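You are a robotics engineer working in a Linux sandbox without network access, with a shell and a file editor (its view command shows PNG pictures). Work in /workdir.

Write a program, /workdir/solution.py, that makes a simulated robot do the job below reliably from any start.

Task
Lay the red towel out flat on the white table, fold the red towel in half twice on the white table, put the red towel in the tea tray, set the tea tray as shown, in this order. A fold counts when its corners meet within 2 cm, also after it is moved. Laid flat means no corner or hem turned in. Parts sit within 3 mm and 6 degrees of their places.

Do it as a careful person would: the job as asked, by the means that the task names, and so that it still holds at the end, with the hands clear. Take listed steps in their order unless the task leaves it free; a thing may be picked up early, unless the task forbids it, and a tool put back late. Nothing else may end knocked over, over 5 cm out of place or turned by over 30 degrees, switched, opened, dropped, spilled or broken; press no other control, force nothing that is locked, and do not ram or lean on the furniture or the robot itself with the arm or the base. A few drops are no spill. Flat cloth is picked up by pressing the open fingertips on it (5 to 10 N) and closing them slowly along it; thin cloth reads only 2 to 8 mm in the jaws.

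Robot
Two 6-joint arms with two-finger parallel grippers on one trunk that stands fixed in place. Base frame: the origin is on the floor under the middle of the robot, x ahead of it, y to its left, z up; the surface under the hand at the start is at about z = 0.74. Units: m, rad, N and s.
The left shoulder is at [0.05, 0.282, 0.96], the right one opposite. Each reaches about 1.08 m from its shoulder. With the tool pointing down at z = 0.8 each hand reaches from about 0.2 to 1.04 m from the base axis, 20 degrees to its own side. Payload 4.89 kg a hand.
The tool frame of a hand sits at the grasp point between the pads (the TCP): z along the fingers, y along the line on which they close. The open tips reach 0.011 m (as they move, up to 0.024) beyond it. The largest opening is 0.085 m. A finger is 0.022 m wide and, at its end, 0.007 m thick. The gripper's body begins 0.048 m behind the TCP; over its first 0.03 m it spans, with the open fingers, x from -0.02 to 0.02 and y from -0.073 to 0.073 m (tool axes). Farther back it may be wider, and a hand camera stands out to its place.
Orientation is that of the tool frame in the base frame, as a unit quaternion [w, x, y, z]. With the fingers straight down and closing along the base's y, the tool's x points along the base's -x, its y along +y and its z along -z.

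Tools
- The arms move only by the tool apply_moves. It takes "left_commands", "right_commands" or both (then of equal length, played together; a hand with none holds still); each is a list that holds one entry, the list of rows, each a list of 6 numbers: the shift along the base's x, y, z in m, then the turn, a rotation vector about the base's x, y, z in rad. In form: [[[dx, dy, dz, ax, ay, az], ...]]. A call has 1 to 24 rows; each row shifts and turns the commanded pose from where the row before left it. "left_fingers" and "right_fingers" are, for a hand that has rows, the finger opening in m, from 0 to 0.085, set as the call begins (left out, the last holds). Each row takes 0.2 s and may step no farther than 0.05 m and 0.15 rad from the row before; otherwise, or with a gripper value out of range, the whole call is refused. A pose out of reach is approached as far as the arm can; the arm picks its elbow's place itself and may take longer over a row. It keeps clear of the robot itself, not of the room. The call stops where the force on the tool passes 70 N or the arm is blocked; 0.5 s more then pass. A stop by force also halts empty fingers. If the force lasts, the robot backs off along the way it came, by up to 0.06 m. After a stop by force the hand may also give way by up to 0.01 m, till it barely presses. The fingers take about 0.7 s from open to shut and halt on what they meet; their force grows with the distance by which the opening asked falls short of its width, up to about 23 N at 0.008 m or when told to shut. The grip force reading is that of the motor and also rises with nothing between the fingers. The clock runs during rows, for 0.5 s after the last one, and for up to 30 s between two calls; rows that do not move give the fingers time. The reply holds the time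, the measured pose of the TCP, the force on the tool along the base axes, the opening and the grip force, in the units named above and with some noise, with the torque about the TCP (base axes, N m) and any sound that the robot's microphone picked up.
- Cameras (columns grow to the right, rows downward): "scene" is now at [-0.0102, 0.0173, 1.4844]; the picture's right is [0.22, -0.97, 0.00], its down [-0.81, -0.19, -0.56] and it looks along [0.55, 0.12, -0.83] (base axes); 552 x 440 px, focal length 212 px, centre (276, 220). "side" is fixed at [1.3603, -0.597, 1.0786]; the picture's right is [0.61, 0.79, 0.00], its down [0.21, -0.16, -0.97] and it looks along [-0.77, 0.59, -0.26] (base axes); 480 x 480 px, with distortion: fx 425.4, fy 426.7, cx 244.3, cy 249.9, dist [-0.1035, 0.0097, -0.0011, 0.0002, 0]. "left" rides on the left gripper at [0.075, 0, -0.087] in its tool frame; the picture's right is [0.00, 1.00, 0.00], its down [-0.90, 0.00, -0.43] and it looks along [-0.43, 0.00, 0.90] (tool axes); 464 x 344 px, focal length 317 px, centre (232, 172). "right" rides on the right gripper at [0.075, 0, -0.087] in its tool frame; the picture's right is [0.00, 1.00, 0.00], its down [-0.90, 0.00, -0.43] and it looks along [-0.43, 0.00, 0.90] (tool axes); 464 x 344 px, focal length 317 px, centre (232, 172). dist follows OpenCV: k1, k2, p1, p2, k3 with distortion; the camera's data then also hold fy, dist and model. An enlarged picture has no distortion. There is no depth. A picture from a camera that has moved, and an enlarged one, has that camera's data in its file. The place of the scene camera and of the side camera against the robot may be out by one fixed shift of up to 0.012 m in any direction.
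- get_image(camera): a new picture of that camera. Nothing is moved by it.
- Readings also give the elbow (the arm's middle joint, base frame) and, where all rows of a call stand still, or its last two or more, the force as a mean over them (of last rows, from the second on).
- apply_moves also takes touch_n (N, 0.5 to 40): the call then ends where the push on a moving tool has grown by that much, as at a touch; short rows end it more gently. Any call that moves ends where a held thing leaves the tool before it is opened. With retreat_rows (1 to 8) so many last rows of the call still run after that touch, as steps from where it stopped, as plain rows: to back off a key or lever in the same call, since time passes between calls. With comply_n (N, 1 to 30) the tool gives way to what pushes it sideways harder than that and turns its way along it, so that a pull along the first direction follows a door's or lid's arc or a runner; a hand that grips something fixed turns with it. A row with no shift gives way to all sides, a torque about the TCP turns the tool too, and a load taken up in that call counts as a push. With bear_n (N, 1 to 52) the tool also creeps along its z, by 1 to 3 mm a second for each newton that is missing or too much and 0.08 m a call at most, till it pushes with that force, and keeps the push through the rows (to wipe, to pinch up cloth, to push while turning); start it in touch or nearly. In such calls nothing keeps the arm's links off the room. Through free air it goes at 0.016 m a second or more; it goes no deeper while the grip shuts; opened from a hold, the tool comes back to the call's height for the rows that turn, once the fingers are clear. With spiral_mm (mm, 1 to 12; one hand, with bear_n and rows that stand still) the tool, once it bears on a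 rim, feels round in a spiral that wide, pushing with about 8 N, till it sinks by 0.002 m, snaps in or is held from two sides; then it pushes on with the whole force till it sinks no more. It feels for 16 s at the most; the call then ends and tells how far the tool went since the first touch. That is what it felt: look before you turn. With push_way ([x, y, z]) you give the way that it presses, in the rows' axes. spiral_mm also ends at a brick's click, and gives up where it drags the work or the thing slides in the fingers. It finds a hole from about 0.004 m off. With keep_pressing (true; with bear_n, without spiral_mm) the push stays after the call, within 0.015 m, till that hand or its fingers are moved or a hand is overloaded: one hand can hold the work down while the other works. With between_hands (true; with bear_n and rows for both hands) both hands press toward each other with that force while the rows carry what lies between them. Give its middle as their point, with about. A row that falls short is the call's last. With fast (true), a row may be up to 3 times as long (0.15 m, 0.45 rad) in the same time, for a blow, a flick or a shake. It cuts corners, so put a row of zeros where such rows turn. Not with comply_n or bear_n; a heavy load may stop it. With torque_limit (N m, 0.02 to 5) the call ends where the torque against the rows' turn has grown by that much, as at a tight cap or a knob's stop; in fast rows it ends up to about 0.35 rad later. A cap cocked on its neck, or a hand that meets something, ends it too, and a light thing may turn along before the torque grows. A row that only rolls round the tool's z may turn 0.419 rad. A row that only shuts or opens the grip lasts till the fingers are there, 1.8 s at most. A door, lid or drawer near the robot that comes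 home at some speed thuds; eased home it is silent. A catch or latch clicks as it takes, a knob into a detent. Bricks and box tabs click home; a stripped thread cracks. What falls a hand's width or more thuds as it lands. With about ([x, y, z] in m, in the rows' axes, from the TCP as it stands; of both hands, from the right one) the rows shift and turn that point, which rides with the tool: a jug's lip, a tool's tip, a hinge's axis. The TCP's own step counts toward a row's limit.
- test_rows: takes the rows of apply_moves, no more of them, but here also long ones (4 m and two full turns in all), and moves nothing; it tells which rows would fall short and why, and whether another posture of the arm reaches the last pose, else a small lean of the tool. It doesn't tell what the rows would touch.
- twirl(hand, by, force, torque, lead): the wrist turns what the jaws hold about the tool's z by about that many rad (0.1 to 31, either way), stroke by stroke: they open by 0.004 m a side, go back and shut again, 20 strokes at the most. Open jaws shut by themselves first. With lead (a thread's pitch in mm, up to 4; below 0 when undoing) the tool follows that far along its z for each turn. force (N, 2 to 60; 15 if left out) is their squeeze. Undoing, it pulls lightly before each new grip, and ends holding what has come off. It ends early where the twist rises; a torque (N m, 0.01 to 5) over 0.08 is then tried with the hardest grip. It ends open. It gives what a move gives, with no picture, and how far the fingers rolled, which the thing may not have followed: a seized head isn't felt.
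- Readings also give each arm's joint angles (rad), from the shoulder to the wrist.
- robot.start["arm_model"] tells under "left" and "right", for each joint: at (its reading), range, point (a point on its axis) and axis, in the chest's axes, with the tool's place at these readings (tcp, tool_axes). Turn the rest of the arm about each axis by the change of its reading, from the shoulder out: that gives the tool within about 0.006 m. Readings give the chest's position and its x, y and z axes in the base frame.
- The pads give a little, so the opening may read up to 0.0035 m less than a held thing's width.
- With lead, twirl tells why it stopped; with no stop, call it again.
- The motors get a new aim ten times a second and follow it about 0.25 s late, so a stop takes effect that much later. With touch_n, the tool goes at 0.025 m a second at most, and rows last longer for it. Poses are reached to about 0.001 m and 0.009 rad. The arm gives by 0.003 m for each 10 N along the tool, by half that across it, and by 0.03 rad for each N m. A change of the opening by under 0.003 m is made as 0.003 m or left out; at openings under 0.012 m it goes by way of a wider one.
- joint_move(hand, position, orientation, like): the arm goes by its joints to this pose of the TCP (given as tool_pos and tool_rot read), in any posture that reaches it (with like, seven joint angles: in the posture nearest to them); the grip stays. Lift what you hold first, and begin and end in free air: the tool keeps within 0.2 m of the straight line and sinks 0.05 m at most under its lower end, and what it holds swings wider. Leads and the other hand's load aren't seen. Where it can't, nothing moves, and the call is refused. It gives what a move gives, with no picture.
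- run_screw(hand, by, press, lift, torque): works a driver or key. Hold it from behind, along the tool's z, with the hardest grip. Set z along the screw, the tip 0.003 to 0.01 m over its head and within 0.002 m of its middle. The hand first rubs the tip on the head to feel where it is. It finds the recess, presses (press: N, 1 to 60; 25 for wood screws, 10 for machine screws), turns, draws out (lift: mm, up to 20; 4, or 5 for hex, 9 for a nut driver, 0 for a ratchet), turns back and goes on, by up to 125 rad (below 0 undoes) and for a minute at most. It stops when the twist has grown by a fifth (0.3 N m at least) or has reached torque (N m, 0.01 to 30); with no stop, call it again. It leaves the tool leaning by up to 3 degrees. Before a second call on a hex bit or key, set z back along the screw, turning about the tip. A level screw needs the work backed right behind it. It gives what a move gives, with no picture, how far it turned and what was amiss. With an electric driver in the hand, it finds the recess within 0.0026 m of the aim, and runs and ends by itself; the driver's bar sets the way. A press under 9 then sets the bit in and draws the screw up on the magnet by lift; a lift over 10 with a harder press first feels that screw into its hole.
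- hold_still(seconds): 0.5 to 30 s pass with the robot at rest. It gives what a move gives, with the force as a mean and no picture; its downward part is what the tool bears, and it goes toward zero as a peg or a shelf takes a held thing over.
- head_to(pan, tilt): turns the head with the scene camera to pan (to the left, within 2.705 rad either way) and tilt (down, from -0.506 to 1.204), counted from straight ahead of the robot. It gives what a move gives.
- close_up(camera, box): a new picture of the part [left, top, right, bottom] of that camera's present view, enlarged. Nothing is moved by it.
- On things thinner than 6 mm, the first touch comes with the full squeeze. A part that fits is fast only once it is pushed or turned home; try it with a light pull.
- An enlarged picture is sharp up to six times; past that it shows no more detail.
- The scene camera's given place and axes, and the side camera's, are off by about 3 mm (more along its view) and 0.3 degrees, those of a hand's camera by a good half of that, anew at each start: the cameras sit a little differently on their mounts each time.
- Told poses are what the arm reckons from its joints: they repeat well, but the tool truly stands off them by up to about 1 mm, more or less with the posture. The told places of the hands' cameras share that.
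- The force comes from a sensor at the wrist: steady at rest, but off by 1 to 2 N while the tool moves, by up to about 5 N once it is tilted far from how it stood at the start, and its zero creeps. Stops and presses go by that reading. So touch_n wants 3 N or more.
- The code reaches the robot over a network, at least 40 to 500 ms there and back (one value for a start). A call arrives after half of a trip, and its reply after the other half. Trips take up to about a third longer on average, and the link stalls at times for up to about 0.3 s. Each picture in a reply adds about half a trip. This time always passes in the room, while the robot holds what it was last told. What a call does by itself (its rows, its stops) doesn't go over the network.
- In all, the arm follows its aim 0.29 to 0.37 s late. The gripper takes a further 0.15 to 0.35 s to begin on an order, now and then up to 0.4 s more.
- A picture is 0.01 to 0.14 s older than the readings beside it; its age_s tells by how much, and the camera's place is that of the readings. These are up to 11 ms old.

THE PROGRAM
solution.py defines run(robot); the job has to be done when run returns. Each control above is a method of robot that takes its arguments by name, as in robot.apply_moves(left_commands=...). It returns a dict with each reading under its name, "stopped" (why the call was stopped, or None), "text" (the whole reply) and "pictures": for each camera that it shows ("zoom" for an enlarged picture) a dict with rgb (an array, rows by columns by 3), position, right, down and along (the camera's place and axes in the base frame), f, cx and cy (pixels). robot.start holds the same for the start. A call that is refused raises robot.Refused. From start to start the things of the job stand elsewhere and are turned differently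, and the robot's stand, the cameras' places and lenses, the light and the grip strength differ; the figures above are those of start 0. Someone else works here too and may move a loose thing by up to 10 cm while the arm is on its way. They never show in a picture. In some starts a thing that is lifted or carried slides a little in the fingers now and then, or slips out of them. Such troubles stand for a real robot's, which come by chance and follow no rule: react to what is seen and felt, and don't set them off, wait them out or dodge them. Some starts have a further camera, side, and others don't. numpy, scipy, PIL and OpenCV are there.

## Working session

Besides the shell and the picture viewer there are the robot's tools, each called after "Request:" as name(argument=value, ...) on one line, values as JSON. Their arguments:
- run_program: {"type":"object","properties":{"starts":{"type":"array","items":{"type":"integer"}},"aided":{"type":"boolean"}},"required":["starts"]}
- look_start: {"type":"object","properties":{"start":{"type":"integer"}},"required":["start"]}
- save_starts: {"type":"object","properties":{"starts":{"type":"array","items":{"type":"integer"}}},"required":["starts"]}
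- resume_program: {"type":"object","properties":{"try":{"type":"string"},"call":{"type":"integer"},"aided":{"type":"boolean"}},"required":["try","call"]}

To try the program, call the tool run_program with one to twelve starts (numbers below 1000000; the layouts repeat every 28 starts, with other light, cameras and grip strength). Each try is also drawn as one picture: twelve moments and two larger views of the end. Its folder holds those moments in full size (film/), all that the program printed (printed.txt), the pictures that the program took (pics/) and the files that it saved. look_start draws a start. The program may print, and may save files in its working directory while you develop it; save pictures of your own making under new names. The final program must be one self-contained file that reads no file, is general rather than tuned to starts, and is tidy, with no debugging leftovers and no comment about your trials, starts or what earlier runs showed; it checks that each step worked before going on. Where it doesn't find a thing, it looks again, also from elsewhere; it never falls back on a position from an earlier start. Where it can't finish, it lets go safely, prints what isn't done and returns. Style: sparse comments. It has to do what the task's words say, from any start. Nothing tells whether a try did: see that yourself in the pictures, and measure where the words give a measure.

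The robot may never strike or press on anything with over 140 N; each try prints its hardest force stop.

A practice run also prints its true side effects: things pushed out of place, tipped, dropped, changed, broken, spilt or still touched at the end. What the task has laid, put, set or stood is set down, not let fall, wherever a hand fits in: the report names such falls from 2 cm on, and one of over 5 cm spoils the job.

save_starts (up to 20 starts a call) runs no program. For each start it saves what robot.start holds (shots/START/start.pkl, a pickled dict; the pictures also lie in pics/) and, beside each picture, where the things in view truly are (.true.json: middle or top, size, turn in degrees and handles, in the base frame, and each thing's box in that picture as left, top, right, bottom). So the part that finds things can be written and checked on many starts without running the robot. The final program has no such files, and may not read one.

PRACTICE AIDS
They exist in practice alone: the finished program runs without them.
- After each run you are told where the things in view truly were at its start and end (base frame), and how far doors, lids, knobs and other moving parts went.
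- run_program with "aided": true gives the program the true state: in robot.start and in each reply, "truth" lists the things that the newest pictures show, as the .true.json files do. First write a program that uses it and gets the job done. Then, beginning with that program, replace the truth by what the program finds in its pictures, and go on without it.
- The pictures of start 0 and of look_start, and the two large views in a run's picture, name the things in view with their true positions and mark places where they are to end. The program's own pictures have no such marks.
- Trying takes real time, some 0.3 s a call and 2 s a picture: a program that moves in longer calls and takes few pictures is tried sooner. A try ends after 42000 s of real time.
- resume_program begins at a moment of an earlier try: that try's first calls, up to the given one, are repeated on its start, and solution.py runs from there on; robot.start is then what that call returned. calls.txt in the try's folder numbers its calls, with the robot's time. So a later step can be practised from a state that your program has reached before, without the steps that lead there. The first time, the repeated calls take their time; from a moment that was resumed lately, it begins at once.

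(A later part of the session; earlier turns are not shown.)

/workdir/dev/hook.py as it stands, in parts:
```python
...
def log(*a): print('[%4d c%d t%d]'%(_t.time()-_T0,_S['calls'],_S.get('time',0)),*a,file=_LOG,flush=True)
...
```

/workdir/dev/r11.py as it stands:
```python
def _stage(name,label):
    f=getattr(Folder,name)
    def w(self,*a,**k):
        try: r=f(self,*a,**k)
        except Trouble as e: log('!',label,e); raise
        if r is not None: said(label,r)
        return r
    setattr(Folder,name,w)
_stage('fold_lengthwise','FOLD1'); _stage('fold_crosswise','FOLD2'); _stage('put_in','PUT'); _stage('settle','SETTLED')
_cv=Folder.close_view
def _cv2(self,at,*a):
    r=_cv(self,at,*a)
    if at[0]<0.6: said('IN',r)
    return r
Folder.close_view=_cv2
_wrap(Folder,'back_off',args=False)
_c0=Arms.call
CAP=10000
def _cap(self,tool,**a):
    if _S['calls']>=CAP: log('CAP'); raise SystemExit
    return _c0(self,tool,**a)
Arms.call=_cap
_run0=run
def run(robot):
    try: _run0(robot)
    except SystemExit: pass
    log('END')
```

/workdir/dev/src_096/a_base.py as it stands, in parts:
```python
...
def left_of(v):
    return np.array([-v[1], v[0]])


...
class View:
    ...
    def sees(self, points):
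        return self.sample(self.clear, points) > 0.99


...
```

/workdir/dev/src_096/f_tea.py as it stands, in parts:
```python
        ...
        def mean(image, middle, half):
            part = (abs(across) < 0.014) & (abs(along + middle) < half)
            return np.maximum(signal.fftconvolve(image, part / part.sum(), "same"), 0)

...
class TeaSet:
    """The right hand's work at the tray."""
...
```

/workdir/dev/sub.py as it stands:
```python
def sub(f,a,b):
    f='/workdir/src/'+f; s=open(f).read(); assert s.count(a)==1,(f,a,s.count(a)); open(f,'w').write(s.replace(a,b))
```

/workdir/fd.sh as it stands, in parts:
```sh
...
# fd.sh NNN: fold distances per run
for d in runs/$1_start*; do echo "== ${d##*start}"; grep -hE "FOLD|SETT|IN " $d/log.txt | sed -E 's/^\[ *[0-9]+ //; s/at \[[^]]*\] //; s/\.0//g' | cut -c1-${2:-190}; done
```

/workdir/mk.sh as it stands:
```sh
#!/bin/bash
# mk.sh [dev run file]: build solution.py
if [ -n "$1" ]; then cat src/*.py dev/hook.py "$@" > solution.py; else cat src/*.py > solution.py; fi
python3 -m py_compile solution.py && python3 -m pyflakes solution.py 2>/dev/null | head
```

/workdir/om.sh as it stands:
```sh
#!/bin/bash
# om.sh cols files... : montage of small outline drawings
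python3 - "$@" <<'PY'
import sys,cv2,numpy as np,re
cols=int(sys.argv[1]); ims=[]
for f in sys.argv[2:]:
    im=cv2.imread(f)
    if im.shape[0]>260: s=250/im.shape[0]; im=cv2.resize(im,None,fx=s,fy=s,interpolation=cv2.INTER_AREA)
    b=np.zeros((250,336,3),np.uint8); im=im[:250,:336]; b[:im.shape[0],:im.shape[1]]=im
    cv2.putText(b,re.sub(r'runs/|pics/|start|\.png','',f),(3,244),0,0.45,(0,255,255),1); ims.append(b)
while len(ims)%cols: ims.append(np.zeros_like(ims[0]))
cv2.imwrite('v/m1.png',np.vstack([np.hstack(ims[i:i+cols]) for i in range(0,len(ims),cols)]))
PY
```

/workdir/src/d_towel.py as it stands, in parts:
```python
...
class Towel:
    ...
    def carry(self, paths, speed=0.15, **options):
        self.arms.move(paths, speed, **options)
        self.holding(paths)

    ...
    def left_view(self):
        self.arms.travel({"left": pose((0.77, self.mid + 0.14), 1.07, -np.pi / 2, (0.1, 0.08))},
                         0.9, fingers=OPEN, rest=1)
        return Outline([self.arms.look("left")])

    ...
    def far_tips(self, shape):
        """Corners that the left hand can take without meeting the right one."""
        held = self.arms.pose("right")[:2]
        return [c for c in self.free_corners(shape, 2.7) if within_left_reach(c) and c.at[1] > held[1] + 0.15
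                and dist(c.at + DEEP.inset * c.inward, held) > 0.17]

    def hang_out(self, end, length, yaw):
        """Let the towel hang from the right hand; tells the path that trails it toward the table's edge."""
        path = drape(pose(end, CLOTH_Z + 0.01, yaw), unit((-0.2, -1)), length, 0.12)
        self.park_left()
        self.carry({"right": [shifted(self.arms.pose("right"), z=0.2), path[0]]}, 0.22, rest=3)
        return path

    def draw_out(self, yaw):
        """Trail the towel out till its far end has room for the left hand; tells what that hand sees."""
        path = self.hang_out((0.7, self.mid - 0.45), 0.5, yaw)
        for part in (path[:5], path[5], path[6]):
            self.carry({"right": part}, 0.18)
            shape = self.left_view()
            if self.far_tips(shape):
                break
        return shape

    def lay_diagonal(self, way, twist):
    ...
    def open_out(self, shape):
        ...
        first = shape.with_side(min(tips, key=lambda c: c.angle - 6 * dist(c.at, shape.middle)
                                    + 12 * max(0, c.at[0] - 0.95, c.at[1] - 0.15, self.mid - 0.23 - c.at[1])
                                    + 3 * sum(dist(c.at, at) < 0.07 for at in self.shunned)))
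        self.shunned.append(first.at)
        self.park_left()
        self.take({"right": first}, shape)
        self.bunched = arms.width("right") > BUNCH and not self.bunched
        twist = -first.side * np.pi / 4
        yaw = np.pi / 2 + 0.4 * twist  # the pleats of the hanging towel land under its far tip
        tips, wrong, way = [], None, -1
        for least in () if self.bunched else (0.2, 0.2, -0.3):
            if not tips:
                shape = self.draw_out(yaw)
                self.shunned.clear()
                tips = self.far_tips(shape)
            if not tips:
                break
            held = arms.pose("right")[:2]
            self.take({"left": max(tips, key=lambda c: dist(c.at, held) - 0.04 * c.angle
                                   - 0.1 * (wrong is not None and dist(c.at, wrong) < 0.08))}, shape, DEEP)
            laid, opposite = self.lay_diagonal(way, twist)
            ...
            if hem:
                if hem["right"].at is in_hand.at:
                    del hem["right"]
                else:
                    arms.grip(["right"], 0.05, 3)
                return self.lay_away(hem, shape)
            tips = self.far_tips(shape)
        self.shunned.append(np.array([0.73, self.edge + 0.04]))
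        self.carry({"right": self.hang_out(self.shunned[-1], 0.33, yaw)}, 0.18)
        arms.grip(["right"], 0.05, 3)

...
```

```bash
cd /workdir && python3 - <<'E'
import glob,re
import numpy as np
F=[]
for d in sorted(glob.glob('runs/0[789]*_start*')):
    try: t=open(d+'/log.txt').read()
    except: continue
    k=None
    for l in t.split('\n'):
        m=re.search(r'LAY (far|near|over)',l)
        if m: k=m[1]; g=None
        m=re.search(r'< stretch ([\d.]+) w ([\d.]+) ([\d.]+)',l)
        if m and k: g=(int(float(m[1])*1000),m[2],m[3])
        m=re.search(r' ST (.*)',l)
        if m and k and g: F.append((k,*g,m[1],d[5:])); k=None
        if 'open_out' in l: k=None
for k in ('far','near'):
    print(k,sorted(f[1] for f in F if f[0]==k))
    for f in sorted(F,key=lambda f:f[1]):
        if f[0]==k and f[1]<402: print('  ',*f)
E
```

```text
far [338, 339, 347, 355, 371, 371, 378, 379, 385, 392, 396, 399, 399, 402, 403, 404, 404, 404, 405, 405, 406, 406, 407, 407, 408, 408, 409, 409, 409, 410, 410, 410, 410, 410, 411, 411, 412, 412, 412, 413, 413, 413, 413, 414, 414, 414, 414, 414, 414, 414, 414, 414, 414, 414, 415, 415, 415, 415, 415, 415, 415, 415, 415, 415, 416, 417, 417, 418, 422, 422, 422, 423, 423, 423, 423, 423, 423, 424, 424]
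   far 338 0.0025 0.0025 [290, 447, 285, 453] [2, 2, 48, 6] in [0, 0, 6, 0] z [1, 1, 4, 2] d [306, 390, 270, 447] G 097_start200
   far 339 0.0059 0.0029 [305, 370, 312, 428] [3, 3, 11, 20] in [0, 0, 0, 4] z [1, 9, 22, 1] d [304, 372, 273, 414] b 096_start204
   far 347 0.0024 0.0020 [316, 426, 297, 445] [6, 53, 2, 26] in [0, 48, 0, 11] z [1, 2, 11, 1] d [250, 369, 276, 417] b 087_start185
   far 355 0.0024 0.0033 [244, 424, 316, 450] [7, 3, 8, 9] in [0, 0, 0, 0] z [1, 1, 1, 1] d [286, 367, 306, 456] b 087_start175
   far 371 0.0028 0.0036 [262, 433, 298, 458] [4, 12, 8, 7] in [1, 2, 1, 1] z [1, 1, 1, 1] d [252, 416, 307, 457] G 087_start183
   far 371 0.0019 0.0025 [240, 361, 320, 464] [66, 26, 15, 11] in [1, 15, 0, 0] z [1, 26, 1, 1] d [107, 374, 308, 450] b 097_start207
   far 378 0.0023 0.0026 [284, 453, 305, 451] [6, 10, 3, 10] in [5, 6, 0, 1] z [10, 26, 1, 16] d [288, 426, 303, 446] b 087_start181
   far 379 0.0023 0.0023 [262, 405, 286, 452] [6, 3, 4, 28] in [0, 1, 0, 5] z [1, 1, 1, 1] d [265, 412, 271, 436] b 099_start220
   far 385 0.0025 0.0025 [305, 418, 297, 452] [7, 5, 7, 22] in [1, 2, 0, 0] z [1, 8, 13, 1] d [297, 438, 271, 454] b 075_start145
   far 392 0.0024 0.0032 [279, 452, 306, 444] [2, 2, 8, 24] in [0, 1, 0, 15] z [1, 2, 1, 1] d [297, 424, 277, 419] b 087_start174
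   far 396 0.0021 0.0029 [280, 448, 278, 447] [1, 2, 10, 1] in [0, 0, 0, 0] z [1, 1, 1, 1] d [262, 439, 302, 453] G 081_start164
   far 399 0.0016 0.0023 [276, 432, 286, 449] [14, 3, 12, 12] in [8, 0, 6, 1] z [1, 6, 18, 1] d [224, 429, 277, 432] b 097_start210
   far 399 0.0024 0.0029 [270, 447, 287, 450] [4, 4, 4, 2] in [1, 2, 0, 0] z [1, 1, 1, 1] d [252, 443, 296, 453] G 099_start221
near [401, 405, 405, 407, 407, 408, 408, 409, 409, 410, 410, 410, 410, 411, 411, 411, 411, 411, 411, 411, 412, 412, 412, 412, 412, 412, 412, 412, 412, 412, 413, 413, 413, 413, 413, 413, 413, 413, 413, 413, 414, 414, 414, 414, 414, 414, 415, 415, 415, 415, 415, 415, 415, 415, 415, 415, 416, 416, 416, 422, 422, 422, 422, 422, 422, 422, 423, 423, 423, 423, 423, 423, 423, 423, 423, 423, 423, 424, 424]
   near 401 0.0031 0.0025 [318, 446, 299, 455] [8, 3, 8, 6] in [2, 1, 0, 0] z [11, 1, 1, 1] d [307, 447, 304, 450] b 099_start219
```

```bash
cd /workdir && python3 - <<'E'
import sys; sys.path.insert(0,'dev')
from sub import sub
sub('d_towel.py','''    def draw_out(self, yaw):
        """Trail the towel out till its far end has room for the left hand; tells what that hand sees."""
        path = self.hang_out((0.7, self.mid - 0.45), 0.5, yaw)
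        for part in (path[:5], path[5], path[6]):
            self.carry({"right": part}, 0.18)
            shape = self.left_view()
            if self.far_tips(shape):
                break
        return shape
''','''    def draw_out(self):
        """Trail the towel out, turned so that its lowest tip lands beyond the pleats; tells how it lies."""
        yaw = np.pi / 2
        for by in (0.8, 1.2, 0.0):
            path = self.hang_out((0.7, self.mid - 0.45), 0.5, yaw)
            self.carry({"right": path[:5]}, 0.18)
            shape = self.left_view()
            behind = shape.rim - path[4][:2]
            tip = max(behind[behind[:, 1] > 0], key=np.linalg.norm, default=Y)
            if np.linalg.norm(tip) > 0.32:
                break
            yaw = np.clip(yaw - by * np.sign(tip @ left_of(path[0] - path[4])), -1.5, 2.7)
        for lower in path[5:7]:
            if not self.far_tips(shape):
                self.carry({"right": lower}, 0.18)
                shape = self.left_view()
        return shape
''')
sub('d_towel.py',"""        yaw = np.pi / 2 + 0.4 * twist  # the pleats of the hanging towel land under its far tip
""","")
sub('d_towel.py',"self.draw_out(yaw)","self.draw_out()")
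sub('d_towel.py',"0.33, yaw)","0.33, np.pi / 2)")
E
grep -E "FOLD2|IN |PUT|open_out|fetch|survey|pinch|!|let_go" runs/099_start221/log.txt | sed -E 's/^\[ *[0-9]+ //' | cut -c1-200 | sed -n 16,34p; ./om.sh 4 $(ls runs/099_start221/o_* | sed -n '17,32p')
```

```text
c100 t240] FOLD2 at [0.741, -0.252] sides [156.0, 225.0, 159.0, 227.0] dents [4.0, 2.0, 2.0, 2.0] top 0.755 D 10 9 3 3 7 11 (894,-25,4) (895,-25,1) (893,-32,7) (895,-35,6)
c133 t311] IN at [0.283, -0.225] sides [219.0, 147.0, 234.0, 173.0] dents [7.0, 5.0, 6.0, 7.0] top 0.765 D 22 28 12 7 17 34 (292,-50,9) (301,-42,5) (291,-67,14) (286,-72,11)
c137 t316] < survey O(0.267)  TRUE [[0.292, -0.05, 0.749], [0.301, -0.042, 0.745], [0.291, -0.067, 0.754], [0.286, -0.072, 0.751]] sides [12, 28, 7, 22] top 0.765 open 0.27
c137 t316] > open_out O(0.267)
c137 t316] > fetch O(0.267)
c143 t337] > let_go
c148 t349] < survey O(0.213)  TRUE [[0.713, 0.039, 0.741], [0.843, 0.017, 0.741], [0.694, 0.033, 0.741], [0.692, 0.025, 0.741]] sides [131, 149, 8, 25] top 0.794 open 0.21
c148 t349] > open_out O(0.213)
c150 t352] > pinch {r:[0.692, -0.071, 0.742, 0.211, -0.0, -0.0]} 0.042 8
c154 t364] < pinch [right] w 0.0847 0.0031 
c160 t379] > pinch {l:[0.87, -0.068, 0.742, -1.452, 0.03, -0.248]} 0.048 8
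c164 t391] < pinch [left] w 0.0043 0.0031 
c172 t411] > pinch {l:[0.875, 0.145, 0.742, -1.515, -0.011, 0.2]} 0.042 8
c176 t423] < pinch [left] w 0.0029 0.0031 
c184 t442] < survey O(0.657)  TRUE [[1.005, 0.214, 0.741], [0.738, 0.117, 0.757], [0.96, -0.246, 0.741], [0.863, -0.204, 0.743]] sides [284, 425, 105, 441] top 0.767 open 0.61
c187 t448] > pinch {l:[0.774, 0.109, 0.742, -1.077, -0.024, 0.044], r:[0.963, -0.239, 0.742, 1.928, 0.105, -0.281]} 0.042 8
c191 t461] < pinch [left, right] w 0.0024 0.0048 
c199 t483] < survey O(0.771)  TRUE [[0.75, 0.166, 0.745], [0.971, 0.204, 0.748], [0.938, -0.241, 0.742], [0.833, -0.279, 0.742]] sides [224, 446, 111, 452] top 0.765 open 0.73
c202 t488] > pinch {l:[0.784, 0.15, 0.742, -1.39, -0.036, 0.197], r:[0.859, -0.253, 0.742, 1.798, 0.0, -0.0]} 0.042 8
```

View /workdir/v/m1.png

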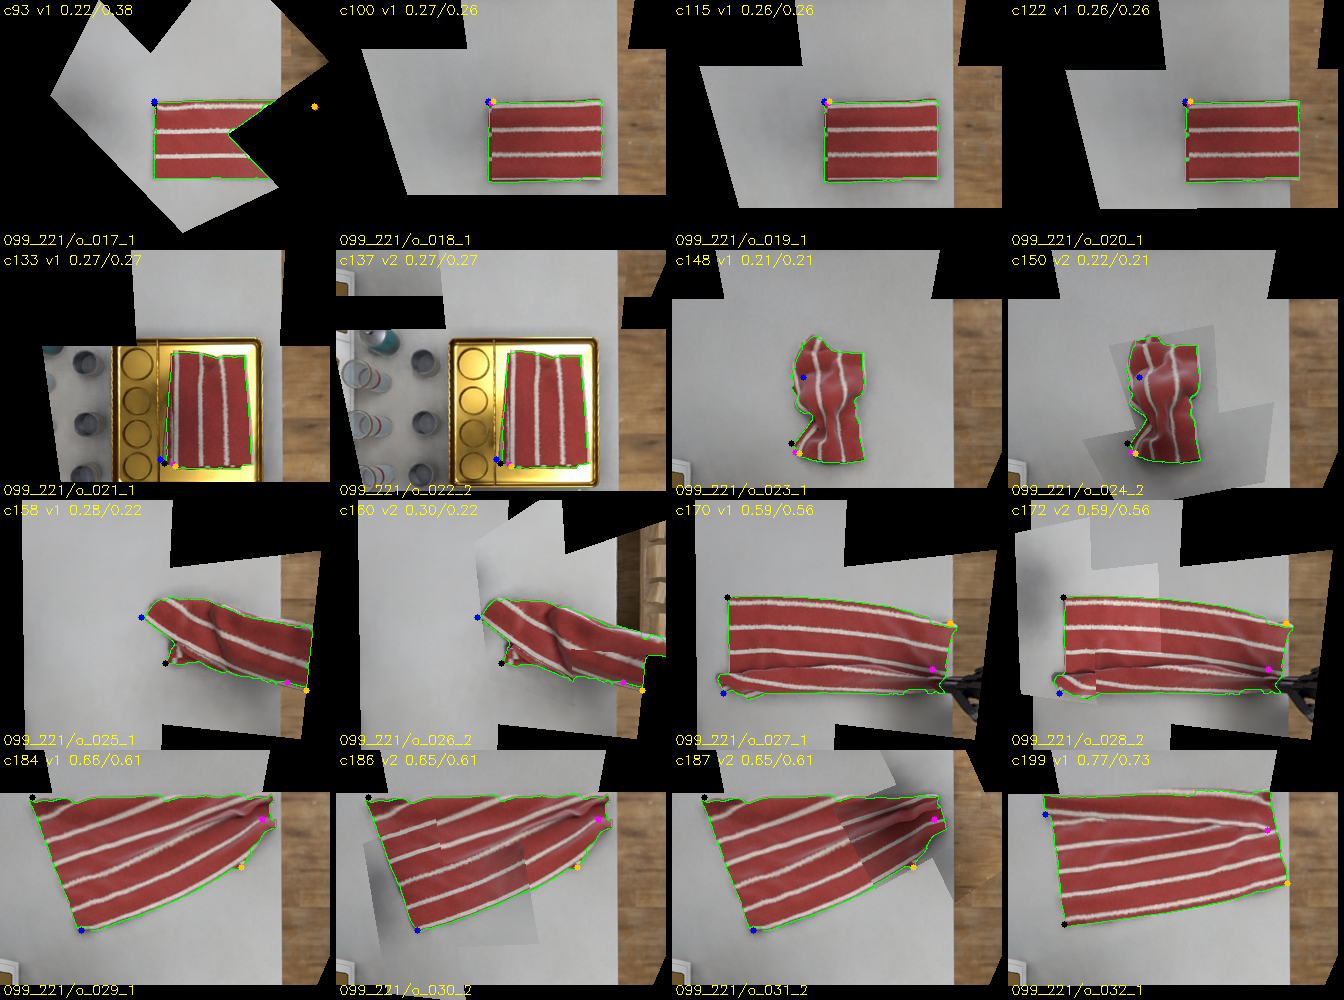

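```bash
cd /workdir && cat > dev/sh.py <<'E'
import glob,re,sys
import numpy as np
R=[]
for d in sorted(sum((glob.glob('runs/%s'%a) for a in sys.argv[1:]),[])):
    try: t=open(d+'/log.txt').read()
    except: continue
    prev=None
    for l in t.split('\n'):
        m=re.search(r'\] (FOLD2|SETTLED|IN) at .* D ([\d ]+) (\(.*)',l)
        if not m: continue
        c=np.array(eval('['+m[3].replace(') (','),(')+']'),float); s=(c[2]+c[3]-c[0]-c[1])/2; D=max(map(int,m[2].split()))
        if m[1]=='IN' and prev: R.append((prev[0],s[1],prev[1],-s[0],prev[2],D,d[5:]))
        prev=(s[0],s[1],D) if m[1]!='IN' else None
for r in R:
    if abs(r[1])>7 or r[5]>16: print('across %5.1f -> %5.1f  along %5.1f -> %5.1f  D %d -> %d %s'%r)
a=np.array([r[:6] for r in R]); print(len(R),'mean',a.mean(0).round(1),'sd',a.std(0).round(1))
E
python3 dev/sh.py '07[5-9]*' '08*' '09*'
```

```text
across  -2.5 ->  -2.0  along  -6.0 ->  -9.0  D 14 -> 21 078_start156
across  -3.0 ->   8.5  along  -3.0 ->  -0.0  D 6 -> 12 088_start186
across   3.5 ->   7.5  along  -5.5 ->  -0.5  D 11 -> 10 088_start187
across  -6.0 ->  -6.5  along   4.0 ->   7.5  D 15 -> 17 088_start191
across   3.0 ->   8.5  along  -4.5 ->   1.5  D 9 -> 12 088_start197
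across  10.0 ->   0.0  along  -5.0 ->   5.5  D 29 -> 39 096_start201
across  -3.5 ->  -9.0  along  -4.0 ->   4.5  D 13 -> 18 096_start203
across -11.0 -> -12.0  along   2.5 ->   6.5  D 15 -> 18 096_start204
across  12.0 ->  11.5  along  -3.0 ->   2.0  D 24 -> 23 099_start212
across  -2.5 ->   7.5  along  -3.5 ->   1.0  D 10 -> 10 099_start213
across  -5.5 ->  12.0  along  -1.0 ->  -0.0  D 9 -> 18 099_start215
across   4.0 ->  -3.0  along   4.5 ->  11.5  D 24 -> 24 099_start220
across  -0.5 -> -23.5  along  -8.5 ->   8.0  D 11 -> 34 099_start221
48 mean [ 1.   1.6 -1.5  3.8 11.8 13.2] sd [4.9 5.9 3.7 3.6 4.9 6.4]
```

```bash
cd /workdir && cat > dev/x.py <<'E'
def _ts(self): raise SystemExit
TeaSet.take_stock=_ts
CAP=220
E
./mk.sh dev/r11.py dev/x.py; python3 dev/mock.py "run(Mock((0.70,0.98,-0.25,0.165)))" 2>&1 | tail -3
```

```text
[  46 c220 t362] CAP
[  46 c220 t362] END
```

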